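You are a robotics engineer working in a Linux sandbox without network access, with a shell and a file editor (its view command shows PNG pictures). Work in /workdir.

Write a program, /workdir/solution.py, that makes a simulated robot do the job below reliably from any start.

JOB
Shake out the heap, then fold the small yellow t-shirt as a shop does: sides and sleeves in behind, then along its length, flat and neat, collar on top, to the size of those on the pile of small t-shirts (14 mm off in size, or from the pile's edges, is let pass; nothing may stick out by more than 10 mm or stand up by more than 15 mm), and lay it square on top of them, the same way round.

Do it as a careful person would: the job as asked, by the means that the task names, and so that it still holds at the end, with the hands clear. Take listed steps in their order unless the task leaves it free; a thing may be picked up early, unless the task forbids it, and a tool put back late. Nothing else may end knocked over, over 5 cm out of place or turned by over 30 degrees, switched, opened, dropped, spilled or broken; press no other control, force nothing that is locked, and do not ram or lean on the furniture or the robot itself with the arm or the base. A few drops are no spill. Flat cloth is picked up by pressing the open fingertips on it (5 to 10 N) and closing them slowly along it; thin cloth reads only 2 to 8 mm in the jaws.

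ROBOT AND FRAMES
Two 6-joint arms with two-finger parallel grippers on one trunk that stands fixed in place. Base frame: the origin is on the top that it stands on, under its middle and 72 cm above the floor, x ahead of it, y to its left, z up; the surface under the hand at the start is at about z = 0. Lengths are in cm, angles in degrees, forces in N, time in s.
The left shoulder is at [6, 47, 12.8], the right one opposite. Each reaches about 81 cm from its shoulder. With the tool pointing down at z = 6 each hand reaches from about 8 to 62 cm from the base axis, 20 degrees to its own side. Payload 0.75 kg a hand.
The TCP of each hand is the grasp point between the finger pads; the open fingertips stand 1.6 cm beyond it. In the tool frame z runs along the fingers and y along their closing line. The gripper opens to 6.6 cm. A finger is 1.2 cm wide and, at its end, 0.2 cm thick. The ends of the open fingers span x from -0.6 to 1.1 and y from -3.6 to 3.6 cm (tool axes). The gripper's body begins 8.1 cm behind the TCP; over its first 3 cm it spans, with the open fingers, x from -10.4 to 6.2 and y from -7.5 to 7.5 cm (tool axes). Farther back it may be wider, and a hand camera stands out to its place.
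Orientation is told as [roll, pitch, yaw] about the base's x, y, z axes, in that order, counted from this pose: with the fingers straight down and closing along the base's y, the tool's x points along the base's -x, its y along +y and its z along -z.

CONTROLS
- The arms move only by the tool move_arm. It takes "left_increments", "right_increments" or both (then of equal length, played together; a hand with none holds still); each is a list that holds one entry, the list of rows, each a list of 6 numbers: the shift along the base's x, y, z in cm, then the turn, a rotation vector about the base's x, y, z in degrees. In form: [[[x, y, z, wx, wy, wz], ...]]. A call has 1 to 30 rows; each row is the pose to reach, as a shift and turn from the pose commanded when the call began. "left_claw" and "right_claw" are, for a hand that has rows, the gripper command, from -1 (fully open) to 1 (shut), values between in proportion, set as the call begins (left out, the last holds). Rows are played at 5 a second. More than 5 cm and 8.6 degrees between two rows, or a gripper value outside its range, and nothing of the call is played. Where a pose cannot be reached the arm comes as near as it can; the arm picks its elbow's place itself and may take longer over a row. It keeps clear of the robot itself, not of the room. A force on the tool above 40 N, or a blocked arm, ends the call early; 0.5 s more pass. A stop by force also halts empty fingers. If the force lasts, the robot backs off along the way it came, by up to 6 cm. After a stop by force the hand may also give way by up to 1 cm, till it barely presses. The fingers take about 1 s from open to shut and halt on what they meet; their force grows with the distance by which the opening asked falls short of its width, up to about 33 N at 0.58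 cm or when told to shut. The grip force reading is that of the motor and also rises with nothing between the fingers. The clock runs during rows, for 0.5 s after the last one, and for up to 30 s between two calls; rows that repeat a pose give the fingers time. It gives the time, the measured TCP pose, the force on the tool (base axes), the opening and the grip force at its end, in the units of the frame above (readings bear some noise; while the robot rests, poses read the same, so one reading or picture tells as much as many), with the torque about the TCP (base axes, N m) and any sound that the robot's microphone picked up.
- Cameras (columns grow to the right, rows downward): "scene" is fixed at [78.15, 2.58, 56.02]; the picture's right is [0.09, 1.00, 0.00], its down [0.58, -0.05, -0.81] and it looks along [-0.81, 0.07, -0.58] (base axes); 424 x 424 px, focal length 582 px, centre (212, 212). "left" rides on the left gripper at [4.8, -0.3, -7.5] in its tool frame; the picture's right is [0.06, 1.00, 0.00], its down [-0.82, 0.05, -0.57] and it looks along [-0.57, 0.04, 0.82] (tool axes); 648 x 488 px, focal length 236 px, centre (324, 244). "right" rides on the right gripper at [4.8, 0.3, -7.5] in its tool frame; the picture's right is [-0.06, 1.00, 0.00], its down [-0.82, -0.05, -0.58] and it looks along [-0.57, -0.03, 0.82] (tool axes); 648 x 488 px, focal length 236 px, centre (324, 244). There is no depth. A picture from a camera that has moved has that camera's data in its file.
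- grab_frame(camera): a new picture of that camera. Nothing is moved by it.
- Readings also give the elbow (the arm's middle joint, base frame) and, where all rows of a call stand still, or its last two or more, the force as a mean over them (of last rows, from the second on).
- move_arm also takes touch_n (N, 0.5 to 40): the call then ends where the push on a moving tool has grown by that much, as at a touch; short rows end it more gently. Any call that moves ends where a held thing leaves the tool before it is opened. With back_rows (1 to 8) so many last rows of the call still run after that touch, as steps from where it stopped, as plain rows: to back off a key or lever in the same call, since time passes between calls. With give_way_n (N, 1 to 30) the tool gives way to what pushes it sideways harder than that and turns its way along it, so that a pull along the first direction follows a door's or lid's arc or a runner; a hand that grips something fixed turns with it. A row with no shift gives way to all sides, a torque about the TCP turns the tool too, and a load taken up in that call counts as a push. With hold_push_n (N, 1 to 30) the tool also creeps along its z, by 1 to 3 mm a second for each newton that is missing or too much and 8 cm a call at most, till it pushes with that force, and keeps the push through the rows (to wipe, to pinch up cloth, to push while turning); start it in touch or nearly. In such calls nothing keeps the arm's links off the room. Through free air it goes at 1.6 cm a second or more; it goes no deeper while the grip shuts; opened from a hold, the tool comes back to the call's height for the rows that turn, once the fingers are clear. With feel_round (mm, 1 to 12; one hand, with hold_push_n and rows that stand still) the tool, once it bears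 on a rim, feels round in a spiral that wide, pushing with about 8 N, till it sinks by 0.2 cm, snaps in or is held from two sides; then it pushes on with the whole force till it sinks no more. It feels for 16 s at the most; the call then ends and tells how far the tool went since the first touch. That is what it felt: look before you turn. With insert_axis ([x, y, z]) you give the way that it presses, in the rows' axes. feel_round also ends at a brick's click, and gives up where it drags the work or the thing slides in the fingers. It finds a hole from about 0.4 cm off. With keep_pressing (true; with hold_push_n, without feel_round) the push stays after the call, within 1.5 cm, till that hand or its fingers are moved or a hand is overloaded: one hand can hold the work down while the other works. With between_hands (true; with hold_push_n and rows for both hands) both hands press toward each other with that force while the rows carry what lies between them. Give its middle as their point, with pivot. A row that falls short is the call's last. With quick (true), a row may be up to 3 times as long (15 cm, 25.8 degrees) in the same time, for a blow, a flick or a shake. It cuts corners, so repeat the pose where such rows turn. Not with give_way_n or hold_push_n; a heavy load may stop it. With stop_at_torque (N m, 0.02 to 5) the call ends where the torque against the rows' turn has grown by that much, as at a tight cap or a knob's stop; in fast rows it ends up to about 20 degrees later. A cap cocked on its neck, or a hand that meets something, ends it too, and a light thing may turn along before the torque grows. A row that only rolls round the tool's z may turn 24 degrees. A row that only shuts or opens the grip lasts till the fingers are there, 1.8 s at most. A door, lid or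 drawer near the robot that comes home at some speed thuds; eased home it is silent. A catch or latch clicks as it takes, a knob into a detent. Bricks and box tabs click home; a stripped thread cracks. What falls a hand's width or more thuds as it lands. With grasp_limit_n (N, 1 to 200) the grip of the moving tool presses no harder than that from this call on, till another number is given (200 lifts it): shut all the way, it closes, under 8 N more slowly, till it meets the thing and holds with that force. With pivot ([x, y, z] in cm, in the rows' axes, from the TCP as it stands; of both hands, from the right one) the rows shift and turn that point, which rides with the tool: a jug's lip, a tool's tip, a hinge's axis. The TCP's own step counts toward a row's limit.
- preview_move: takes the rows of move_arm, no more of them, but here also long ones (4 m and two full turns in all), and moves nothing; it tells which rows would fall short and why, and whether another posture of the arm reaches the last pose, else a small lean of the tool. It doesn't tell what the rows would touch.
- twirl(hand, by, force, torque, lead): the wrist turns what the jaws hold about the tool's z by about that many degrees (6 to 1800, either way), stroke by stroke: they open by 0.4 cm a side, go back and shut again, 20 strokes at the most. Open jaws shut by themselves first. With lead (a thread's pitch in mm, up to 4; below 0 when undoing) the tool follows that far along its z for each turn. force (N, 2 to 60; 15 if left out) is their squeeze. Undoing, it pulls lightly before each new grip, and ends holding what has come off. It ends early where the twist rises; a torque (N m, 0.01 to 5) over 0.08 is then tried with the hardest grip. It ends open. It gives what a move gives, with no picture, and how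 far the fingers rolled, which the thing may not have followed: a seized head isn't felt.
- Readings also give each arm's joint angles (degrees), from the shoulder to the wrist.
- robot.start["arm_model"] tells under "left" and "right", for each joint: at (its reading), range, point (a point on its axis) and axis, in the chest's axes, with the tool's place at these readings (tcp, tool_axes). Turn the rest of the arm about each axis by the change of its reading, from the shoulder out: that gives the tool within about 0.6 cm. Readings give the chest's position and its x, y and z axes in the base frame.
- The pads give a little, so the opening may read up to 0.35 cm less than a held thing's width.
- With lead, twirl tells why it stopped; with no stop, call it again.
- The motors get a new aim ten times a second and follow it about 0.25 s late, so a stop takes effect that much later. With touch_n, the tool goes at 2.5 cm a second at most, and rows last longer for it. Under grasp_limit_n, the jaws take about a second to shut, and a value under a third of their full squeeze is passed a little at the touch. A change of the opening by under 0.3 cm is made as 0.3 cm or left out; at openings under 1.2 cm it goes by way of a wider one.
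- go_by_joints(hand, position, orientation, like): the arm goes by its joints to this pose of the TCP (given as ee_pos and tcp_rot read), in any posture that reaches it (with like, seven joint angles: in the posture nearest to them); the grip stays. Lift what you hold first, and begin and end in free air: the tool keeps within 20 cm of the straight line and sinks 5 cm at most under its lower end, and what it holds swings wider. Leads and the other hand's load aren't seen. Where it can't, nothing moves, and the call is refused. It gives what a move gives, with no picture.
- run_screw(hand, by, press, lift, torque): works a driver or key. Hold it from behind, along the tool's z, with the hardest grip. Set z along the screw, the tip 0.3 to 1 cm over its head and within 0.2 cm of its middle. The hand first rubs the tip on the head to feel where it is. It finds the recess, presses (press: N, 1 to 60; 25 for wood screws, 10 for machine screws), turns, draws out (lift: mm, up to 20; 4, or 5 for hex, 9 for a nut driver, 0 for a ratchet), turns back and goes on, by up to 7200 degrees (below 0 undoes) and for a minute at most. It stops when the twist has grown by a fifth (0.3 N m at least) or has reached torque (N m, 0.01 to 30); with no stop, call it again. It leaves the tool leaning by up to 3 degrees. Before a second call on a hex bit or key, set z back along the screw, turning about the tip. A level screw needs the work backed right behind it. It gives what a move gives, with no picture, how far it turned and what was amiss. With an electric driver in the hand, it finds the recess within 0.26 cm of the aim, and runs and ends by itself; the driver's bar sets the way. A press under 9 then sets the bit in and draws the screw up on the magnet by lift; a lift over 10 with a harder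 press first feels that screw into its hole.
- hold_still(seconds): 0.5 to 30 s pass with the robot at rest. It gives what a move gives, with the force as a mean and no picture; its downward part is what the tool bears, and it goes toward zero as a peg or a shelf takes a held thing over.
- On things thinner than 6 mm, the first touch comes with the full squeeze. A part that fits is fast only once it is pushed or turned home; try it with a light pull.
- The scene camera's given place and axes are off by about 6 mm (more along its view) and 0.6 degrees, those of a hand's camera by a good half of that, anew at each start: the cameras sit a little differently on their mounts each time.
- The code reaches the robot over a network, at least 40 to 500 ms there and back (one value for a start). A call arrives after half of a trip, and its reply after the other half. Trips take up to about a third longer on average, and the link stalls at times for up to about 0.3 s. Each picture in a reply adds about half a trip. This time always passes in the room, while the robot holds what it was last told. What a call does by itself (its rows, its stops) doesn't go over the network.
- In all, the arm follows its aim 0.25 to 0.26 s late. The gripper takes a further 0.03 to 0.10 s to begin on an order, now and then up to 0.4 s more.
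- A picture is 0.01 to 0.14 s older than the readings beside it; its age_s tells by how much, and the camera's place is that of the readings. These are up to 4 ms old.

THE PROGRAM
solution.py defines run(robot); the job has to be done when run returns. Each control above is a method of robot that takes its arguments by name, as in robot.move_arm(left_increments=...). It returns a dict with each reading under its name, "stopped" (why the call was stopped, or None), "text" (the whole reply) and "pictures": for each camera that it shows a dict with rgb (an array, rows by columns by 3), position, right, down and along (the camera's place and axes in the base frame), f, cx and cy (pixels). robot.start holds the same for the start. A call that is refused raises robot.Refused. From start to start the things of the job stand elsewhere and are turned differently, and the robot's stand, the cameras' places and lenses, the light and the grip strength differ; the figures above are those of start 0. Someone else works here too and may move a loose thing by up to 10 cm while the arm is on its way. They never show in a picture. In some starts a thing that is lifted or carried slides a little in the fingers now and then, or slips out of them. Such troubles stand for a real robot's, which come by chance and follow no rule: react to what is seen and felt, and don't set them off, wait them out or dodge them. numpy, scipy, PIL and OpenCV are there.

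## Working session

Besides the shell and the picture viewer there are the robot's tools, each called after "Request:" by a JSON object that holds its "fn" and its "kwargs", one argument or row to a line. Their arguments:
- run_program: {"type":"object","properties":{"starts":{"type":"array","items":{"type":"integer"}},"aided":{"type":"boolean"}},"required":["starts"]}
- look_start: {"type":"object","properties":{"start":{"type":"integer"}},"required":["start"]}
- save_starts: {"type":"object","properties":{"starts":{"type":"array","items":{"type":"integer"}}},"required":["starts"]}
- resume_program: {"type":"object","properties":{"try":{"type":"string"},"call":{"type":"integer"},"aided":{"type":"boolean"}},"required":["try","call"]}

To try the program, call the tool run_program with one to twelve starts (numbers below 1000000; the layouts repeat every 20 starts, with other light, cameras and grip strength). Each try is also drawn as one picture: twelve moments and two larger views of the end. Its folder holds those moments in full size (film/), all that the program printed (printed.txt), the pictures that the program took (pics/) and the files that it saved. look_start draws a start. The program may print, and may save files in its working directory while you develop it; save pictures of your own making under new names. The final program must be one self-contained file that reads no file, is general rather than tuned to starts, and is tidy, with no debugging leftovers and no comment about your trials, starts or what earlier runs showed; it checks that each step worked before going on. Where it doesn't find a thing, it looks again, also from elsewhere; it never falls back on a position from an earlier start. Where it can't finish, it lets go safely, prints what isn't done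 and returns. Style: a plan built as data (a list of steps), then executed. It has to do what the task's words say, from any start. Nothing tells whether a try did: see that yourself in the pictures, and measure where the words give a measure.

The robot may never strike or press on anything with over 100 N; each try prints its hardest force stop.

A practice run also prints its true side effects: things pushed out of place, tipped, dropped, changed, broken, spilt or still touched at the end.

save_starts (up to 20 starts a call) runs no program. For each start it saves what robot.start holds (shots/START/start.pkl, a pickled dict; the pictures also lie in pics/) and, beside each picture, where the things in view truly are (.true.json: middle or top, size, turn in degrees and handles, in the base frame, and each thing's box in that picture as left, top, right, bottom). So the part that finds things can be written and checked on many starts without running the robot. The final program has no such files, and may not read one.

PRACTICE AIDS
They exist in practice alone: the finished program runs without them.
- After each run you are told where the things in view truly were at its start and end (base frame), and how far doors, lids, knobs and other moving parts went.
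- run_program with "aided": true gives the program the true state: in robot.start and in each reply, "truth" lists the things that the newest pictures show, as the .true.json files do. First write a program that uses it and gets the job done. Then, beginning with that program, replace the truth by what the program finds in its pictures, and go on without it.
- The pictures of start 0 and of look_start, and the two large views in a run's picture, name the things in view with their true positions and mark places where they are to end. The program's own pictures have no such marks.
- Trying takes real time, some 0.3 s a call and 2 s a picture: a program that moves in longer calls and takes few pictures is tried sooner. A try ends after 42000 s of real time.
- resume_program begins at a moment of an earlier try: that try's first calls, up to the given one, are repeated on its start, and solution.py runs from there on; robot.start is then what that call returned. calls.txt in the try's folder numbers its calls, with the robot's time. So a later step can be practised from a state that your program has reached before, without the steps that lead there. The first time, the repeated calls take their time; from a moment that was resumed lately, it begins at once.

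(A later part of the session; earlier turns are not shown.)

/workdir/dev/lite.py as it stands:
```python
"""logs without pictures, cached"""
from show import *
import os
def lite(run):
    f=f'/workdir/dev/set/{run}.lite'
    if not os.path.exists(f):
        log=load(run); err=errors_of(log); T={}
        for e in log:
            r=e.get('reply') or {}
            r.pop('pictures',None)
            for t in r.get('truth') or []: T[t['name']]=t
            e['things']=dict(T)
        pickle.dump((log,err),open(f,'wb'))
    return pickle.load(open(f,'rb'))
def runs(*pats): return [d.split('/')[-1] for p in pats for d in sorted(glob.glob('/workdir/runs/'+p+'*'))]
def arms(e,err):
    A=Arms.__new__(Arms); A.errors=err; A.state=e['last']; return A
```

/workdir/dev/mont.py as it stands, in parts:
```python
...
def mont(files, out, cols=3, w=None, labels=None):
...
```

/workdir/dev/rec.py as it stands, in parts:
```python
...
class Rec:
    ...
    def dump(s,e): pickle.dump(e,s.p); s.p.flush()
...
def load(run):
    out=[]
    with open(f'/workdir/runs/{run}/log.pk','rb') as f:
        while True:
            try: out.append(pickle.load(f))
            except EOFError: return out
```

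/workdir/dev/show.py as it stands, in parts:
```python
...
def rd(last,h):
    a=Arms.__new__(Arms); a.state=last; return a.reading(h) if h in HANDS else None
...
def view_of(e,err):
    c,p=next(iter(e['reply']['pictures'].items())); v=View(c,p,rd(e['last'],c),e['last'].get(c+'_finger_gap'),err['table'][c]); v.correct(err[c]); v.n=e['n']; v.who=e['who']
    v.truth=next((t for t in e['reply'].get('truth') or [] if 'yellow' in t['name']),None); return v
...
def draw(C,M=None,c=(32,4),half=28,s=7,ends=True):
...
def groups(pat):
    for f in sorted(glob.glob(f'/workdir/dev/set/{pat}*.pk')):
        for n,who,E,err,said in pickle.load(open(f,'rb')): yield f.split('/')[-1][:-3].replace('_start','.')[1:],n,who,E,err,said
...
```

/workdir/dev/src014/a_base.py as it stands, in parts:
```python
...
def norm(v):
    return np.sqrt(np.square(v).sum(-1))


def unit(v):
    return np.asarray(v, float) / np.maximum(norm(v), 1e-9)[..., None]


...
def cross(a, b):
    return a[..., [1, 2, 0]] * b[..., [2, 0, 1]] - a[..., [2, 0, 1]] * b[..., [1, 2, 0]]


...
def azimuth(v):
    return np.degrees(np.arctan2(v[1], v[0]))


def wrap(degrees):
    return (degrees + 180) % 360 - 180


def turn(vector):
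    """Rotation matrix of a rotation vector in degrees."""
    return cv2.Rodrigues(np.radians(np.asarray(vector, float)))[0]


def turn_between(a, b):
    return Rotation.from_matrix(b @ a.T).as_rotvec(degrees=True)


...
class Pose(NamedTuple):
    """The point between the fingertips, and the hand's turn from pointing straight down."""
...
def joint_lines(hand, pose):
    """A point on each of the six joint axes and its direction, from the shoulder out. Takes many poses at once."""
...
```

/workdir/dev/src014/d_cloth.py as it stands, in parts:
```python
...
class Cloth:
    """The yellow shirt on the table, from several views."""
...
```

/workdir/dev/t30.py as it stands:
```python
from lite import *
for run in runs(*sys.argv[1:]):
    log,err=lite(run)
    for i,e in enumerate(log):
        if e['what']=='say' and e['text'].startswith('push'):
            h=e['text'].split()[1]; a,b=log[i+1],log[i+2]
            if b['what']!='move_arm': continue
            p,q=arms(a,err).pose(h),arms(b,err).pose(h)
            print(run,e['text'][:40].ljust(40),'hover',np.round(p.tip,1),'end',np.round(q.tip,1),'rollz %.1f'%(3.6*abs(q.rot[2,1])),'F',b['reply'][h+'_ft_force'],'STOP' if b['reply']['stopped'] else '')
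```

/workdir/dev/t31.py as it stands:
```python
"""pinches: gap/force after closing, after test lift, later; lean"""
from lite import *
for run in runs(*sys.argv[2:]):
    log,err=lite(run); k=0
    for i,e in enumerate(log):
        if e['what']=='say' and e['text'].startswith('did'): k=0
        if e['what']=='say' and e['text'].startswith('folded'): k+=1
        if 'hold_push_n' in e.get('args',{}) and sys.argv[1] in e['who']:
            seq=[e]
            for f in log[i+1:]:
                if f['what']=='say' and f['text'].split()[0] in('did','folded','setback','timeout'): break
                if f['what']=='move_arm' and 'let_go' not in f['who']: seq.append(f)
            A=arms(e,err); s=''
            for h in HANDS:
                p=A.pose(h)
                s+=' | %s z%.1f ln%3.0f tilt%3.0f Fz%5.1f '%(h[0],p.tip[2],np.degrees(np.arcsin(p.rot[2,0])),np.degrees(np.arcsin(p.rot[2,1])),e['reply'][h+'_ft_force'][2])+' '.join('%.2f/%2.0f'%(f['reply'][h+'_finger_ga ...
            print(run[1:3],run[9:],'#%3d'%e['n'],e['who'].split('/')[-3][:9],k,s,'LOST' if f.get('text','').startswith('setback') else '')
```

View /workdir/view/a.jpg

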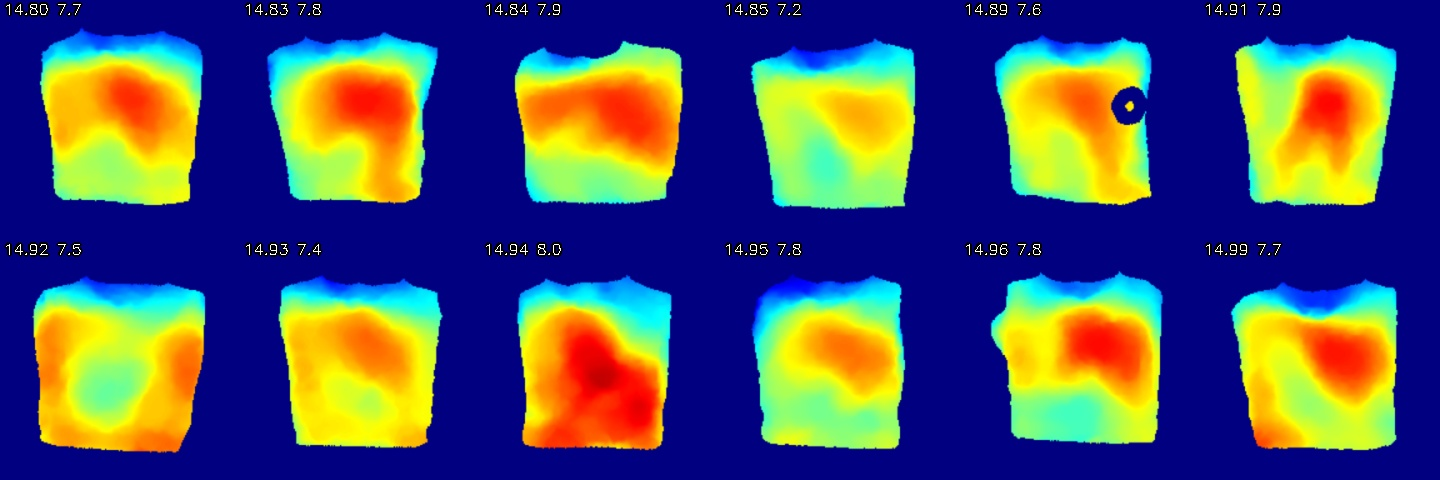

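View /workdir/runs/014_start94/film.png

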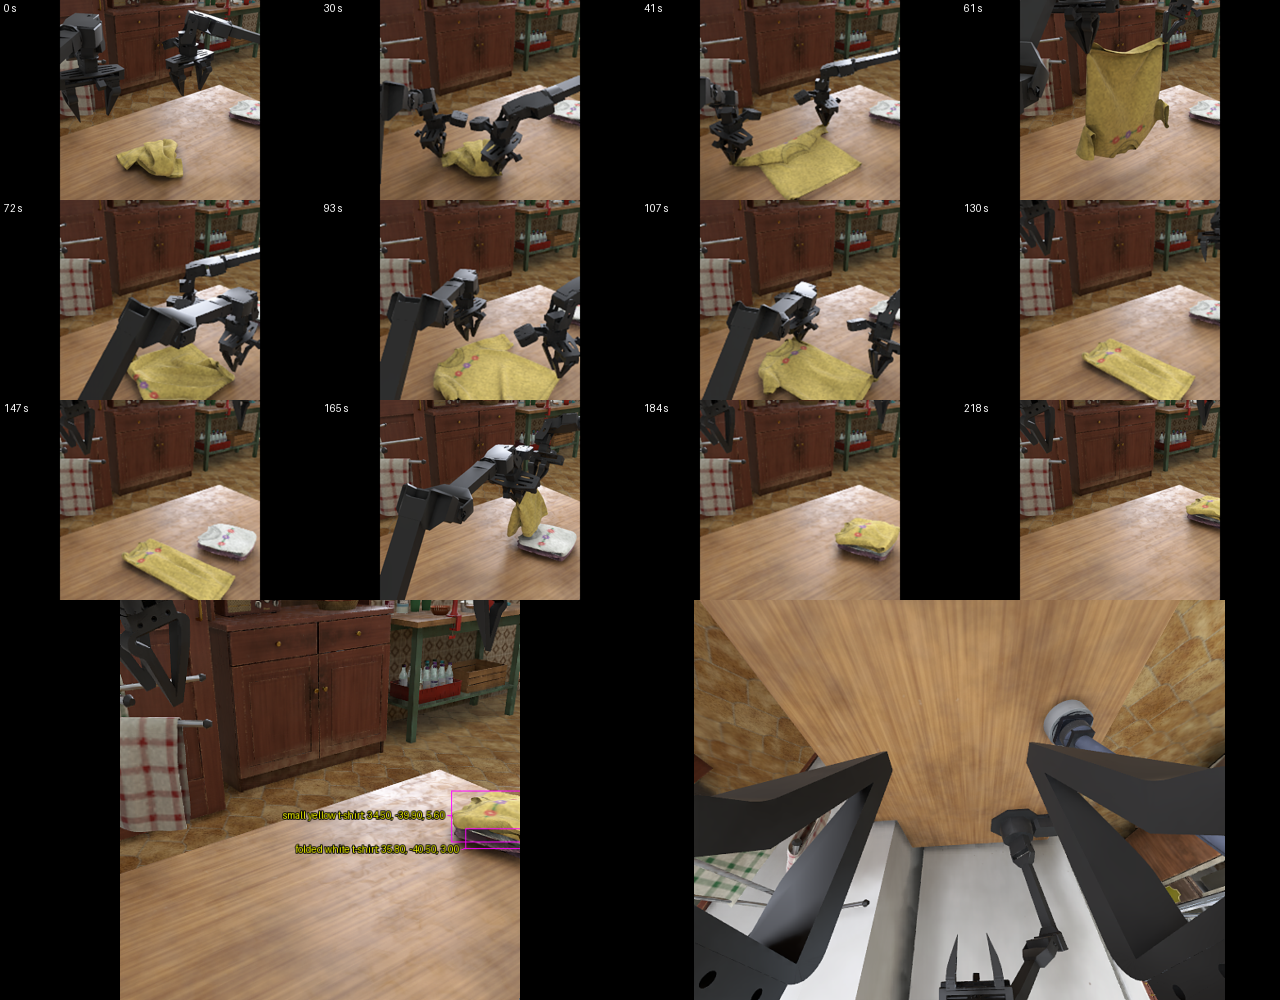

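```bash
cd /workdir/dev; cat > t40.py <<'EOF'
"""joint-space trailing vs last direction of each joint"""
from lite import *
def ang(a,b,ax): return np.degrees(np.arctan2(dot(cross(a,b),ax),dot(a,b)))
def ik(h,p):
    _,(sh,ac),(el,_),(wr,fo),(_,hi),(_,al)=joint_lines(h,p); up=unit(el-sh)
    return np.array([azimuth(ac)-90,ang(UP,up,ac),ang(up,fo,ac),ang(ac,hi,fo),ang(fo,al,hi),ang(hi,p.rot[:,1],al)])
if __name__=='__main__':
  D=[]
  for run in runs(*sys.argv[1:]):
    log,err=lite(run)
    for h in HANDS:
        cmd=rd(log[0]['reply'],h); seg=0; path=[ik(h,cmd)]
        for e in log:
            if e['what']!='move_arm' or h+'_increments' not in e['args']: continue
            P=[]
            for r in np.array(e['args'][h+'_increments'][0]):
                R=turn(r[3:])@cmd.rot; P.append(Pose(cmd.tcp+r[:3]-1.6*R[:,2],R))
            cmd=P[-1]; path+=[ik(h,p) for p in P]; R=rd(e['reply'],h)
            if 'hold_push_n' in e['args'] or e['reply']['stopped'] or 'out of reach' in e['reply']['text']: cmd=R; seg+=1; continue
            D.append(dict(run=run,h=h,seg=seg,n=e['n'],who=e['who'],cmd=cmd,R=R,e=wrap(ik(h,R)-path[-1]),path=np.array(path[-40:]),q=e['reply'][h+'_joint angles']))
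  pickle.dump(D,open('/tmp/fr.pk','wb'))
  for d in D:
    if d['run']==D[0]['run'] and d['h']=='left':
        p=d['path']; k=np.flatnonzero(norm(np.diff(p,axis=0))>1e-6)[-1]
        print(d['n'],d['who'][-22:].ljust(22),d['seg'],np.round(d['R'].tip-d['cmd'].tip,1),np.round(d['e'],1),np.round(p[k+1]-p[k],1))
EOF
OMP_NUM_THREADS=1 python3 t40.py 014 013
```

```text
1 look_over              0 [-0.  -0.1 -0.2] [-0.4  0.9 -0.7  0.5  0.8 -0.2] [-8.2 -0.8  0.9  0.  -0.5 -8.2]
4 look_over              0 [-0.1  0.1 -0.1] [ 0.5  0.4 -0.5 -1.1  1.1  0.6] [ 3.   4.6 -5.  -0.   0.4 21. ]
7 look_over              0 [ 0.2 -0.1 -0.5] [ 0.5  1.1 -0.7 -1.1  0.6  1. ] [ -2.   -6.9   4.6   3.   -7.1 -16. ]
10 look_over              0 [ 0.2 -0.1  0. ] [ 1.   1.4 -1.4 -1.6  1.5 -0.1] [  5.5   0.3 -11.7  -3.1  18.6  14.3]
15 e_by_ends/take/take/go 0 [0.1 0.1 0.5] [ 0.5  0.7 -2.1 -0.6  2.7  0.1] [-1.   2.3  5.2 -0.4 -7.6  0.4]
18 e_by_ends/take/take/go 0 [0.  0.2 0.5] [ 0.4  0.2 -1.4 -0.5  2.3  0.2] [ 0.   0.7  0.5 -0.1 -1.1  0.2]
20 e_by_ends/take/take/go 1 [-0.5  0.4 -2.3] [-0.1  2.2  0.8  0.1 -0.6  0.2] [ 0.  -1.3 -1.4  0.2  2.6 -0.5]
21 shake_by_ends/carry/go 1 [ 0.3 -0.6 -1.7] [-0.3  1.7  1.1  0.3 -0.7  0.6] [ -2.7  -2.9  -0.    0.1   2.8 -20.1]
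22 nds/draw_taut/carry/go 1 [ 0.3 -0.7 -1.2] [-0.4  1.4  0.6  0.3 -0.8  0. ] [ 0.8 -2.5  2.8  1.6  0.6  1.2]
23 nds/draw_taut/carry/go 1 [ 0.3 -0.5 -1. ] [-0.5  1.4  0.4  0.4 -0.2  0. ] [ 2.7 -4.3  5.6 -0.1 -1.3  2.7]
24 nds/draw_taut/carry/go 1 [ 0.2 -0.5 -1. ] [-0.4  1.2  0.7  0.3 -0.4  0. ] [ 1.6 -1.8  2.2 -0.1 -0.4  1.5]
25 nds/draw_taut/carry/go 1 [ 0.2 -0.5 -1. ] [-0.6  1.2  0.6  0.3 -0.4 -0. ] [ 0.7 -0.7  0.8 -0.  -0.1  0.6]
26 hake_out/shake_by_ends 1 [-0.1 -0.1 -0.9] [-0.5 -0.1  1.9  0.3 -0.9  0.4] [ -0.    4.3 -17.1  -0.   12.8  -0.1]
27 shake_by_ends/carry/go 1 [-0.6  0.1 -0.9] [-0.4  0.4  1.2  0.4 -0.7 -0.2] [ 1.9  5.6 -6.5 -0.1  0.9  1.9]
28 t/shake_by_ends/let_go 1 [-0.4 -0.1 -2.2] [-0.4  2.   1.2  0.1 -0.8  0.2] [-0.  -1.5 -4.6  0.   6.1 -0.1]
29 shake_out/survey/park  1 [ 0.3 -0.2 -1.1] [-0.5 -0.1  2.5  0.8 -1.4  0.6] [  0.6  -2.4 -13.3  -5.3  13.6  -0.8]
32 ng_by_hem/take/take/go 1 [-0.2  0.1 -0.4] [-0.4  0.4  0.3  0.3 -0.3  0.1] [ 0.   3.9  5.2  0.1 -9.  -0.2]
35 ng_by_hem/take/take/go 1 [-0.2 -0.1 -0.2] [-0.4  0.5 -0.1  0.1  0.1  0.2] [ 0.   1.   0.5 -0.  -1.5  0. ]
37 ng_by_hem/take/take/go 2 [-0.2  0.7 -1.3] [ 0.3  1.4  1.  -0.1 -0.5  0. ] [-0.  -2.  -1.4  0.   3.3 -0. ]
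38 >/hang_by_hem/carry/go 2 [ 0.4  0.  -0.7] [ 0.4  0.7  0.3  0.2  0.2 -0.1] [ 1.9 -0.5 -3.4 -3.9  0.1 -0.8]
39 >/hang_by_hem/carry/go 2 [ 0.4  0.  -0.6] [ 0.4  0.8  0.3  0.2  0.2 -0.1] [ 1.9 -0.5 -3.4 -3.9  0.1 -0.8]
41 >/hang_by_hem/carry/go 2 [ 0.   0.7 -0.8] [ 0.2 -0.3  2.   0.4 -0.5 -0.4] [-1.5  1.9 -0.5 -0.4 -7.  -1.4]
42 pr>/hang_by_hem/let_go 2 [-0.   0.5 -3.1] [ 0.1  1.8  2.   0.4 -0.9 -0.3] [ 0.1 -1.3 -4.3  0.   5.6 -0.2]
43 shake_out/survey/park  2 [ 0.5  0.  -0.9] [ 0.3  0.6  1.4  0.5 -0.3  0.1] [ 7.2 -2.2 -7.4 -3.  11.  -3. ]
46 ng_by_hem/take/take/go 2 [ 0.2  0.4 -0.4] [ 0.4 -0.1  1.  -0.2 -0.4  0.3] [ 0.   1.1  7.1 -0.  -8.2 -0. ]
49 ng_by_hem/take/take/go 2 [ 0.3  0.4 -0.2] [ 0.5 -0.2  0.7 -0.2  0.  -0.2] [ 0.   0.5  0.6  0.  -1.1 -0. ]
51 ng_by_hem/take/take/go 3 [-0.1  0.8 -2.6] [-0.   2.2  1.   0.1 -0.3 -0.1] [ 0.  -1.  -1.7  0.   2.7 -0. ]
52 >/hang_by_hem/carry/go 3 [-0.1  0.3 -1. ] [-0.3 -1.7  4.7  0.8 -1.9 -0.6] [ 4.3  1.2 -3.6 -0.8 -1.  17.7]
53 >/hang_by_hem/carry/go 3 [-0.   0.6 -0.8] [-0.2  0.7  1.2  0.4 -0.8 -0.7] [-6.7  3.4 -0.9  2.8  0.8 -8.6]
54 pr>/hang_by_hem/let_go 3 [ 0.2  0.6 -1.7] [ 0.1  1.6  1.9  0.3 -1.4 -0.7] [-1.  -2.4 -4.2 -0.8  6.5  1.4]
55 shake_out/survey/park  3 [ 0.2  0.1 -0.9] [ 0.  -0.8  2.9  0.7 -1.7  0.5] [ 22.1   2.8 -17.8 -14.7   7.5  20.7]
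58 fold_side/take/take/go 3 [-0.2  0.2 -0.8] [-0.1  0.4  0.8  0.2 -0.2  0.1] [ 0.8  1.   7.   0.  -8.  -0.5]
61 fold_side/take/take/go 3 [-0.2  0.1 -0.6] [-0.1  0.5  0.2 -0.   0.   0. ] [ 0.   0.4  0.8  0.  -1.2 -0.2]
63 fold_side/take/take/go 4 [-0.3  0.5 -2.3] [ 0.   1.7  1.1  0.1 -0.6 -0.3] [ 0.  -0.7 -2.1 -0.1  2.8  0.5]
64 fold_side/carry/go     4 [-0.2  0.3 -1.1] [ 0.   0.3  1.7  0.1 -0.8  0.1] [-0.9  7.7 -9.7 -0.4  3.  -0.6]
65 fold_side/carry/go     4 [-0.2  0.3 -1.1] [-0.1  0.7  0.8  0.4 -0.1 -0.6] [ 1.1  0.8  0.1 -4.1 -6.3  1.7]
66 fold_side/let_go       4 [-0.1  0.3 -3.3] [ 0.   2.7  0.8  0.2 -0.2  0. ] [ 0.2 -3.2 -0.7 -1.3  2.2  0.4]
67 heck_folds/survey/park 4 [ 0.6 -0.  -1. ] [ 0.5  0.4  1.9  0.3 -1.1  0.5] [ 5.6 -1.7 -9.6 -2.9 14.6 19.1]
70 fold_side/take/take/go 4 [ 0.1  0.4 -0.7] [ 0.3  0.6  0.5  0.2 -0.3 -0. ] [ 0.   2.1  5.  -0.  -7.1 -0. ]
73 fold_side/take/take/go 4 [ 0.1  0.3 -0.5] [ 0.2  0.5  0.3  0.3 -0.4  0. ] [ 0.   0.7  0.5 -0.  -1.2  0. ]
75 fold_side/take/take/go 5 [-0.4  0.5 -2.3] [ 0.   2.2  0.8 -0.  -0.6  0.1] [-0.  -1.3 -1.4  0.   2.7 -0. ]
76 fold_side/carry/go     5 [-0.7 -0.2 -2.2] [-0.7  2.3  0.   0.3  0.  -0.5] [ 1.6 -2.9  9.6 -3.4 -8.1  5. ]
77 fold_side/carry/go     5 [-0.5  0.  -1.8] [-0.5  2.   0.3  0.1 -0.6  0. ] [ 1.4 -1.3  3.7 -2.1 -1.4  3.7]
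78 fold_side/let_go       5 [-0.4  0.2 -2. ] [-0.1  1.6  1.4 -0.3 -0.9  0.3] [ 1.1 -3.7 -1.8  2.1  5.4 -2.4]
79 heck_folds/survey/park 5 [ 0.1  0.1 -0.7] [ 0.5 -0.5  2.3 -0.3 -1.   0. ] [ -1.1   2.  -14.4   1.7  12.7  13.4]
84 h_pile/slide_pile/park 5 [ 0.1  0.1 -0.7] [ 0.5 -0.5  2.1 -0.2 -0.9  0. ] [ -1.1   2.  -14.4   1.7  12.7  13.4]
88 de_pile/find_pile/park 5 [ 0.1  0.1 -0.6] [ 0.5 -0.4  1.9 -0.2 -0.8  0.1] [ -1.1   2.  -14.4   1.7  12.7  13.4]
91 fetch_pile/park        5 [ 0.1  0.  -0.6] [ 0.5 -0.3  1.9 -0.2 -0.8  0.1] [ -1.1   2.  -14.4   1.7  12.7  13.4]
92 onto_pile/take/take/go 5 [ 0.1  0.2 -0.4] [ 0.3  0.4  0.3 -0.1 -0.1  0.4] [-0.7  6.1  0.6 -0.5 -6.7  0.3]
95 onto_pile/take/take/go 5 [ 0.2 -0.1 -0.1] [ 0.2  0.2 -0.  -0.5 -0.6  0.3] [ 0.   1.   0.4 -0.4 -1.4  0.4]
97 onto_pile/take/take/go 6 [-0.4  0.8 -1.9] [ 0.   2.   1.  -0.3 -0.2  0.6] [-0.  -2.  -1.2  0.7  3.3 -0.9]
98 old_onto_pile/carry/go 6 [-0.2  0.2 -1.5] [-0.   0.1  1.9 -0.3 -0.3  0.8] [  0.3   9.4 -15.5  -0.    4.2  -0.6]
102 old_onto_pile/carry/go 6 [-0.1  0.1 -0.9] [ 0.1  0.4  0.6 -0.5  0.3  0.6] [-1.4  2.7 -0.3  3.3  1.7 -1.2]
104 old_onto_pile/carry/go 6 [-0.2  0.4 -1. ] [ 0.1  0.2  1.  -0.9 -0.3  0.4] [-3.5  2.1 -0.2  5.4  0.8 -4.9]
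106 fold_onto_pile/let_go  6 [ 0.1  0.3 -3.3] [ 0.2  2.5  0.9 -0.3  0.   0.1] [-0.3 -1.2 -4.8 -2.6  5.6  2.4]
107 ile/measure_stack/park 6 [-0.1  0.2 -1. ] [-0.  -0.6  2.7  0.6 -0.7  0.4] [12.4  1.8 -9.3 -5.6 11.9  9.6]
118 ile/measure_stack/park 6 [ 0.   0.2 -0.9] [ 0.  -0.4  2.2  0.5 -0.5  0.4] [12.4  1.8 -9.3 -5.6 11.9  9.6]
121 n_pile/slide_pile/park 6 [ 0.   0.2 -0.9] [ 0.  -0.3  2.2  0.5 -0.5  0.4] [12.4  1.8 -9.3 -5.6 11.9  9.6]
125 de_pile/find_pile/park 6 [ 0.1  0.2 -0.9] [ 0.1 -0.3  2.1  0.5 -0.5  0.4] [12.4  1.8 -9.3 -5.6 11.9  9.6]
128 ort/measure_stack/park 6 [ 0.1  0.2 -0.9] [ 0.1 -0.3  2.1  0.5 -0.5  0.4] [12.4  1.8 -9.3 -5.6 11.9  9.6]
139 ort/measure_stack/park 6 [ 0.1  0.1 -0.9] [ 0.1 -0.2  2.1  0.4 -0.4  0.4] [12.4  1.8 -9.3 -5.6 11.9  9.6]
```

```bash
cd /workdir/dev; cat > t41.py <<'EOF'
from lite import *
import collections
D=pickle.load(open('/tmp/fr.pk','rb'))
for h in HANDS:
  G=collections.defaultdict(list)
  for d in D:
    if d['h']==h and d['R'].tip[2]>1.6 and d['who'].endswith(('carry/go','take/go')) and 'shake_by' not in d['who'] and 'fold_side/carry' not in d['who']: G[d['run'],d['seg']].append(d)
  G={k:v for k,v in G.items() if len(v)>1}
  for w in (0.3,0.6,1.0,1.6):
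    X=[];Y=[];tag=[]
    for k,v in G.items():
        A=[];y=[]
        for d in v:
            s=np.zeros(6)
            for dq in wrap(np.diff(d['path'],axis=0)): s=np.clip(s-dq/w,-1,1)
            L=joint_lines(h,d['cmd']); J=np.array([np.r_[cross(a,d['cmd'].tip-o)*np.pi/180,a*.3] for o,a in L])
            g=[dot(cross(d['cmd'].tip+12*d['cmd'].rot[:,2]-o,-UP),a)/30 for o,a in L]; g2=dot(cross(L[2][0]-L[1][0],-UP),L[1][1])/30
            A.append(np.c_[(J*s[:,None]).T,(J*np.array(g)[:,None]).T[:,1:5],J[1]*g2,J[1],J[2]]); y.append(np.r_[d['R'].tip-d['cmd'].tip,.3*turn_between(d['cmd'].rot,d['R'].rot)]); tag.append('onto_pile/carry' in d['who'])
        X+=list(A-np.mean(A,0)); Y+=list(y-np.mean(y,0))
    X=np.array(X);Y=np.array(Y); tag=np.array(tag)
    for cols in (6,13):
        b=np.linalg.lstsq(X.reshape(-1,13)[:,:cols],Y.ravel(),rcond=None)[0]; r=Y-X[...,:cols]@b
        print(h,w,np.round(b,2),'sd',np.round(Y.std(0)[:3],2),'->',np.round(r.std(0)[:3],2),'lay',np.round(Y[tag].std(0)[:3],2),np.round(r[tag].std(0)[:3],2))
for r in sorted({d['run'] for d in D}):
    print(r,[[round(float((d['R'].tip-d['cmd'].tip)[2]),1) for d in D if d['run']==r and d['h']==h and d['who'].endswith(('onto_pile/carry/go','onto_pile/take/take/go'))][2:6] for h in HANDS])
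EOF
OMP_NUM_THREADS=1 python3 t41.py
```

```text
left 0.3 [0.07 0.36 0.5  0.01 0.14 0.12] sd [0.25 0.29 0.49] -> [0.23 0.23 0.33] lay [0.31 0.16 0.42] [0.3  0.17 0.35]
left 0.3 [0.07 0.56 0.31 0.02 0.03 0.12 0.15 0.47 1.89 2.81 0.23 0.43 0.04] sd [0.25 0.29 0.49] -> [0.19 0.14 0.21] lay [0.31 0.16 0.42] [0.3  0.13 0.28]
left 0.6 [0.08 0.36 0.55 0.03 0.18 0.12] sd [0.25 0.29 0.49] -> [0.23 0.23 0.33] lay [0.31 0.16 0.42] [0.3  0.17 0.36]
left 0.6 [0.09 0.6  0.35 0.04 0.06 0.13 0.13 0.44 2.36 3.2  0.29 0.51 0.06] sd [0.25 0.29 0.49] -> [0.19 0.14 0.2 ] lay [0.31 0.16 0.42] [0.3  0.13 0.28]
left 1.0 [0.1  0.35 0.6  0.06 0.25 0.14] sd [0.25 0.29 0.49] -> [0.23 0.23 0.33] lay [0.31 0.16 0.42] [0.29 0.16 0.37]
left 1.0 [0.11 0.65 0.39 0.08 0.1  0.15 0.27 0.17 2.73 3.64 0.21 0.48 0.27] sd [0.25 0.29 0.49] -> [0.19 0.14 0.18] lay [0.31 0.16 0.42] [0.3  0.12 0.26]
left 1.6 [0.1  0.39 0.57 0.06 0.21 0.16] sd [0.25 0.29 0.49] -> [0.25 0.26 0.35] lay [0.31 0.16 0.42] [0.29 0.17 0.34]
left 1.6 [ 0.12  0.78  0.45  0.11  0.11  0.17  0.23 -0.55  2.73  3.79  0.71  0.3
  1.08] sd [0.25 0.29 0.49] -> [0.19 0.14 0.19] lay [0.31 0.16 0.42] [0.29 0.13 0.25]
right 0.3 [ 0.03  0.74  0.42 -0.06  0.21 -0.04] sd [0.24 0.42 0.68] -> [0.2  0.32 0.32] lay [0.19 0.21 0.45] [0.19 0.23 0.43]
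right 0.3 [ 0.04  0.7   0.5   0.04  0.3  -0.01  0.41  1.96  0.61  1.12  0.39 -0.02
 -1.07] sd [0.24 0.42 0.68] -> [0.16 0.19 0.21] lay [0.19 0.21 0.45] [0.16 0.21 0.22]
right 0.6 [ 0.05  0.76  0.4  -0.07  0.19 -0.03] sd [0.24 0.42 0.68] -> [0.2  0.32 0.31] lay [0.19 0.21 0.45] [0.18 0.22 0.41]
right 0.6 [ 0.07  0.74  0.48  0.04  0.28 -0.    0.74  1.9   0.74  0.53  0.18 -0.43
 -1.06] sd [0.24 0.42 0.68] -> [0.16 0.19 0.2 ] lay [0.19 0.21 0.45] [0.15 0.21 0.19]
right 1.0 [ 0.06  0.78  0.37 -0.06  0.14 -0.01] sd [0.24 0.42 0.68] -> [0.2  0.31 0.3 ] lay [0.19 0.21 0.45] [0.17 0.22 0.4 ]
right 1.0 [ 0.08  0.78  0.46  0.04  0.25  0.02  0.49  1.75  0.84 -0.44  0.71 -0.43
 -0.93] sd [0.24 0.42 0.68] -> [0.15 0.18 0.17] lay [0.19 0.21 0.45] [0.15 0.2  0.17]
right 1.6 [ 0.06  0.83  0.34 -0.09  0.   -0.01] sd [0.24 0.42 0.68] -> [0.2  0.33 0.32] lay [0.19 0.21 0.45] [0.17 0.23 0.42]
right 1.6 [ 0.08  0.86  0.49  0.01  0.17  0.02 -0.54  1.38  0.95 -1.91  2.34  0.1
 -0.48] sd [0.24 0.42 0.68] -> [0.15 0.19 0.18] lay [0.19 0.21 0.45] [0.14 0.2  0.18]
013_start60 [[-1.9, -1.4, -1.4], [-2.4, -1.0, -1.0]]
013_start61 [[-2.0, -1.8, -1.6, -0.8], [-2.6, -1.6, -1.5, -0.5]]
013_start62 [[-2.0, -1.5, -1.4, -0.6], [-2.4, -1.2, -1.0, -0.2]]
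013_start65 [[-2.0, -1.4, -1.4, -1.4], [-2.6, -1.6, -1.7, -0.8]]
013_start66 [[-2.1, -1.5, -2.4, -1.0], [-2.5, -0.9, -0.9, -0.5]]
013_start67 [[-2.0, -1.5, -1.5, -1.1], [-2.4, -0.9, -1.5, -0.8]]
013_start68 [[-1.9, -1.6, -1.5, -1.1], [-2.6, -1.4, -1.7, -0.7]]
013_start69 [[-1.8, -1.1, -0.8], [-2.6, -0.0, -0.6]]
013_start70 [[-2.0, -1.5, -1.5, -1.0], [-2.5, -1.1, -1.5, -0.6]]
013_start71 [[-2.2, -1.5, -1.5, -0.9], [-2.4, -1.1, -1.1, -0.7]]
013_start77 [[-1.9, -1.6, -1.6, -0.6], [-2.5, -1.0, -1.9, -1.0]]
013_start78 [[-2.0, -1.4, -1.3, -0.7], [-2.5, -1.1, -1.7, -0.7]]
014_start80 [[-1.9, -1.5, -0.9, -1.0], [-2.5, -1.6, -1.8, -1.0]]
014_start83 [[-1.9, -1.6, -1.1, -0.9], [-2.6, -1.9, -1.8, -0.9]]
014_start84 [[-1.9, -1.5, -1.2, -1.0], [-2.4, -1.8, -1.6, -0.7]]
014_start85 [[-1.9, -1.6, -1.1, -0.7], [-2.6, -1.9, -1.6, -0.7]]
014_start89 [[-1.8, -1.5, -2.2, -2.3], [-2.5, -1.6, -2.0, -1.0]]
014_start91 [[-1.9, -1.6, -1.4, -1.2], [-2.6, -1.3, -2.1, -1.1]]
014_start92 [[-2.0, -1.4, -2.7, -1.3], [-2.5, -1.3, -1.4, -0.9]]
014_start93 [[-2.0, -1.6, -1.5, -0.9], [-2.4, -1.2, -1.8, -0.8]]
014_start94 [[-1.9, -1.3, -2.7, -1.2], [-2.6, -1.8, -1.7, -0.6]]
014_start95 [[-1.9, -1.5, -2.8, -1.3], [-2.5, -1.6, -1.6, -0.7]]
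014_start96 [[-1.8, -1.4, -0.7, -0.5], [-2.5, -1.2, -1.9, -1.2]]
014_start99 [[-1.9, -1.5, -2.7, -0.6], [-2.6, -1.3, -0.9, -0.7]]
```

```bash
cd /workdir/dev; cat > t42.py <<'EOF'
"""surveys before/after the side folds"""
from show import *
import collections
R=collections.defaultdict(list)
for name,n,who,E,err,said in groups(sys.argv[1]):
    if 'survey' in who and (len(sys.argv)<3 or name.split('.')[1] in sys.argv[2:]): R[name].append((n,E,err))
ims=[];labs=[]
for name,L in R.items():
    for n,E,err in L[-3:]:
        ims.append(draw(Cloth([view_of(e,err) for e in E]),None,(30,4),23,6,False)); labs.append(f'{name}#{n}')
mont(ims,'/workdir/view/a.jpg',6,276,labs)
EOF
OMP_NUM_THREADS=1 python3 t42.py 014; OMP_NUM_THREADS=1 python3 t31.py fold_side 014 | cut -c1-200; OMP_NUM_THREADS=1 python3 t30.py 014 | cut -c1-170
```

```text
14 80 # 62 fold_side 0  | l z0.4 ln 10 tilt -1 Fz 11.3 0.40/ 9 0.40/ 9 0.40/ 9 | r z0.5 ln  1 tilt  0 Fz 11.1 0.16/26 0.16/26 0.16/26 
14 80 # 74 fold_side 1  | l z0.3 ln  0 tilt -0 Fz 10.0 0.44/ 8 0.40/ 6 0.40/ 6 | r z0.5 ln  0 tilt -1 Fz 11.0 0.48/ 3 0.24/26 0.24/26 
14 83 # 62 fold_side 0  | l z0.5 ln 11 tilt -1 Fz 10.5 0.24/ 9 0.20/ 9 0.20/ 9 | r z0.1 ln  1 tilt -0 Fz 11.7 0.31/ 8 0.27/ 7 0.27/ 6 
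14 83 # 74 fold_side 1  | l z0.2 ln  0 tilt -1 Fz  9.6 0.37/12 0.37/12 0.37/12 | r z0.1 ln  0 tilt -1 Fz 11.9 0.31/33 0.31/33 0.31/33 
14 84 # 62 fold_side 0  | l z0.4 ln 11 tilt -1 Fz 12.1 0.39/ 9 0.39/ 9 0.36/ 8 | r z0.5 ln  0 tilt -0 Fz 10.4 0.29/33 0.29/33 0.29/33 
14 84 # 74 fold_side 1  | l z0.3 ln  0 tilt -1 Fz 11.8 0.36/10 0.36/ 9 0.36/ 9 | r z0.5 ln  0 tilt -1 Fz 10.9 0.26/33 0.26/33 0.23/33 
14 85 # 50 fold_side 0  | l z0.5 ln 11 tilt -1 Fz 10.8 0.33/12 0.32/12 0.32/12 | r z0.5 ln  1 tilt  0 Fz 11.2 0.38/ 7 0.34/ 5 0.32/ 5 
14 85 # 62 fold_side 1  | l z0.3 ln  0 tilt -1 Fz 10.8 0.40/10 0.40/10 0.40/10 | r z0.4 ln  0 tilt -1 Fz 10.6 0.32/33 0.32/33 0.32/32 
14 89 # 50 fold_side 0  | l z0.5 ln 10 tilt -1 Fz 10.7 0.27/ 8 0.23/ 7 0.23/ 7 | r z0.2 ln  0 tilt  0 Fz 12.0 0.31/ 8 0.27/ 7 0.31/ 7 
14 89 # 62 fold_side 1  | l z0.3 ln  0 tilt -1 Fz 10.8 0.35/12 0.35/12 0.35/12 | r z0.2 ln -0 tilt -1 Fz 10.7 0.39/10 0.35/ 9 0.35/10 
14 91 # 50 fold_side 0  | l z0.4 ln 11 tilt -1 Fz 11.1 0.00/23                 | r z0.1 ln  1 tilt -0 Fz 10.9 0.25/29                 LOST
14 91 # 59 fold_side 0  | l z0.4 ln 11 tilt -1 Fz 11.3 0.28/ 6 0.25/ 4 0.25/ 4 | r z0.1 ln  0 tilt -0 Fz 11.1 0.34/ 7 0.31/ 7 0.31/ 6 
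14 91 # 71 fold_side 1  | l z0.2 ln  0 tilt -0 Fz 12.3 0.39/ 7 0.39/ 7 0.39/ 7 | r z0.2 ln -0 tilt -1 Fz 10.1 0.45/ 5 0.42/ 3 0.42/ 2 
14 92 # 62 fold_side 0  | l z0.5 ln 11 tilt -1 Fz 10.0 0.38/10 0.38/10 0.38/ 9 | r z0.0 ln  1 tilt -0 Fz 13.2 0.23/33 0.23/33 0.23/33 
14 92 # 74 fold_side 1  | l z0.3 ln  0 tilt -1 Fz 11.2 0.38/12 0.34/12 0.34/12 | r z0.0 ln  0 tilt -1 Fz 10.9 0.34/14 0.34/14 0.34/14 
14 93 # 62 fold_side 0  | l z0.4 ln  0 tilt -1 Fz 11.8 0.35/ 8 0.35/ 8 0.35/ 8 | r z0.3 ln  1 tilt -0 Fz 11.4 0.23/24 0.23/24 0.23/24 
14 93 # 74 fold_side 1  | l z0.4 ln  0 tilt -1 Fz 11.1 0.39/ 9 0.35/ 8 0.35/ 8 | r z0.4 ln  0 tilt -1 Fz 11.5 0.43/ 5 0.39/ 4 0.39/ 4 
14 94 # 62 fold_side 0  | l z0.4 ln  0 tilt -1 Fz 12.4 0.36/10 0.35/ 9 0.35/ 9 | r z0.1 ln  1 tilt  0 Fz 11.1 0.20/30 0.20/31 0.20/31 
14 94 # 74 fold_side 1  | l z0.3 ln  0 tilt -0 Fz 13.2 0.33/30 0.33/31 0.31/30 | r z0.2 ln  0 tilt -1 Fz 12.4 0.26/31 0.26/31 0.26/31 
14 95 # 62 fold_side 0  | l z0.5 ln 11 tilt -1 Fz 11.0 0.42/10 0.42/ 9 0.39/ 9 | r z0.4 ln  0 tilt  0 Fz 11.7 0.21/33 0.21/33 0.21/33 
14 95 # 74 fold_side 1  | l z0.4 ln  1 tilt -0 Fz 10.8 0.39/ 9 0.39/ 9 0.39/ 9 | r z0.3 ln  0 tilt -1 Fz 11.4 0.24/34 0.21/33 0.21/33 
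14 96 # 75 fold_side 0  | l z0.6 ln 11 tilt -1 Fz  9.7 0.38/10 0.38/ 8 0.38/ 8 | r z0.3 ln  0 tilt  0 Fz 11.8 0.19/30 0.19/30 0.18/30 
14 96 # 87 fold_side 1  | l z0.4 ln  0 tilt -0 Fz 11.9 0.38/ 9 0.35/ 8 0.35/ 8 | r z0.3 ln  0 tilt -1 Fz 11.1 0.35/10 0.34/10 0.34/ 9 
14 99 # 50 fold_side 0  | l z0.5 ln 11 tilt -1 Fz 10.8 0.24/ 5 0.24/ 5 0.24/ 5 | r z0.4 ln  0 tilt -0 Fz  9.7 0.28/24 0.24/24 0.24/24 
14 99 # 62 fold_side 1  | l z0.3 ln  0 tilt -0 Fz 11.7 0.40/ 6 0.40/ 6 0.40/ 5 | r z0.5 ln  0 tilt -0 Fz 11.6 0.48/ 3 0.32/27 0.32/27 
014_start80 push right [ 32. -15.] 14 risk 0.73      hover [ 26.  -37.8   4.7] end [ 34.4 -23.6   1.2] rollz 0.1 F [-7.0, -3.5, 1.3] 
014_start80 push right [ 30.  -26.8] -21 risk 0.85   hover [30.1 -4.4  4.8] end [ 35.4 -19.6   0.8] rollz 0.0 F [9.7, 9.7, -4.2] 
014_start83 push right [ 31. -15.] 13 risk 0.51      hover [ 25.9 -43.3   4.7] end [ 31.3 -24.    1.1] rollz 0.0 F [-6.9, -4.2, 1.3] 
014_start83 push right [ 31. -15.] 17 risk 0.11      hover [ 16.4 -19.6   3.7] end [ 21.7 -18.8   1.3] rollz 0.0 F [-4.4, -7.8, 6.0] 
014_start83 push right [ 28.3 -32.1] -7 risk 0.42    hover [28.7 -4.2  5.1] end [ 31.3 -23.7   0.9] rollz 0.0 F [7.6, 9.4, -2.7] 
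014_start84 push right [ 30. -17.] 22 risk 0.79      hover [ 26.5 -58.7   4.7] end [ 30.5 -26.8   1.3] rollz 0.0 F [-5.9, -3.9, 1.8] 
014_start84 push right [ 30. -17.] 24 risk 0.18      hover [ 13.2 -26.5   3.7] end [ 21.1 -21.7   1.5] rollz 0.0 F [-4.0, -6.3, 3.4] 
014_start84 push right [ 27.8 -47.6] 7 risk 0.76     hover [26.5 -6.2  4.7] end [ 29.8 -38.3   1.7] rollz 0.0 F [6.7, 5.4, -1.8] 
014_start85 push right [ 29. -17.] 22 risk 1.18      hover [ 31.6 -40.7   4.3] end [ 28.1 -27.    1.5] rollz 0.0 F [-6.9, -5.1, 4.0] 
014_start85 push right [ 30. -17.] 22 risk 0.31      hover [ 15.3 -23.5   4.3] end [ 20.8 -20.4   1.1] rollz 0.0 F [-2.9, -8.2, -0.1] 
014_start85 push right [ 29.1 -29. ] 32 risk 1.19    hover [28.  -6.   4.8] end [ 27.3 -19.9   1.2] rollz 0.0 F [4.5, 10.2, -1.9] 
014_start89 push right [ 32. -16.] 8 risk 1.25       hover [ 27.7 -36.4   4.6] end [ 36.6 -24.3   1.2] rollz 0.1 F [-8.3, -3.0, 1.4] 
014_start89 push right [ 31.4 -25. ] -37 risk 1.08   hover [34.2 -4.3  5.1] end [ 38.2 -19.4   0.5] rollz 0.0 F [10.1, 8.5, -2.9] 
014_start91 push right [ 32. -16.] 19 risk 0.53      hover [ 38.3 -41.9   4.5] end [ 37.  -23.7   1.2] rollz 0.0 F [-6.4, -3.4, 0.7] 
014_start91 push right [ 37.  -30.3] -6 risk 0.45    hover [31.2 -4.5  5.4] end [ 38.6 -21.9   0.5] rollz 0.0 F [10.9, 11.0, -4.2] 
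014_start92 push right [ 30. -16.] 18 risk 1.02      hover [ 28.4 -44.7   4.7] end [ 28.8 -25.8   1.1] rollz 0.0 F [-5.9, -4.1, 2.2] 
014_start92 push right [ 30. -17.] 23 risk 0.42      hover [ 13.9 -21.3   3.8] end [ 20.5 -19.6   1.3] rollz 0.0 F [-3.1, -7.1, 1.8] 
014_start92 push right [ 28.4 -32.9] 18 risk 1.02    hover [27.5 -5.5  4.8] end [ 29.  -23.1   1. ] rollz 0.0 F [5.5, 9.9, -2.9] 
014_start93 push right [ 31. -15.] 13 risk 0.32      hover [ 35.9 -53.8   4.6] end [ 33.9 -23.6   1.2] rollz 0.0 F [-7.9, -4.8, 2.0] 
014_start93 push right [ 36.  -42.4] -7 risk 0.21    hover [31.5 -4.8  5.2] end [ 37.3 -33.9   1.2] rollz 0.1 F [10.2, 5.8, -2.8] 
014_start94 push right [ 31. -16.] 17 risk 0.19      hover [ 39.1 -52.3   4.4] end [ 32.9 -25.2   1.4] rollz 0.0 F [-6.2, -4.1, 1.5] 
014_start94 push right [ 36.7 -41.6] 17 risk 0.06    hover [25.4 -7.1  4.8] end [ 34.  -32.9   1.5] rollz 0.0 F [6.4, 7.8, -0.6] 
014_start95 push right [ 30. -17.] 18 risk 0.46      hover [ 27.7 -52.2   4.3] end [ 31.1 -25.9   1.4] rollz 0.0 F [-6.3, -3.1, 2.0] 
014_start95 push right [ 29.2 -40.8] -2 risk 0.34    hover [25.6 -6.9  4.9] end [ 30.9 -32.1   1.3] rollz 0.0 F [7.5, 8.3, -4.7] 
014_start96 push right [ 32. -15.] 14 risk 0.72      hover [ 31.5 -42.8   4.6] end [ 37.4 -23.1   1.2] rollz 0.0 F [-8.5, -4.4, 0.2] 
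014_start96 push right [ 34.3 -31.3] -31 risk 0.75   hover [34.1 -4.7  5.1] end [ 40.2 -24.5   0.9] rollz 0.0 F [11.4, 8.3, -2.8] 
014_start99 push right [ 31. -15.] 11 risk 0.83      hover [ 29.6 -46.7   4.6] end [ 29.3 -24.6   1.3] rollz 0.0 F [-5.9, -4.7, 1.4] 
014_start99 push right [ 30. -16.] 20 risk 0.53      hover [ 16.2 -20.7   4. ] end [ 21.4 -20.5   1.4] rollz 0.0 F [-2.7, -4.0, 3.2] 
014_start99 push right [ 29.2 -35.1] 16 risk 0.71    hover [28.5 -4.9  4.3] end [ 28.8 -26.    1. ] rollz 0.1 F [5.9, 8.4, -2.6] 
```

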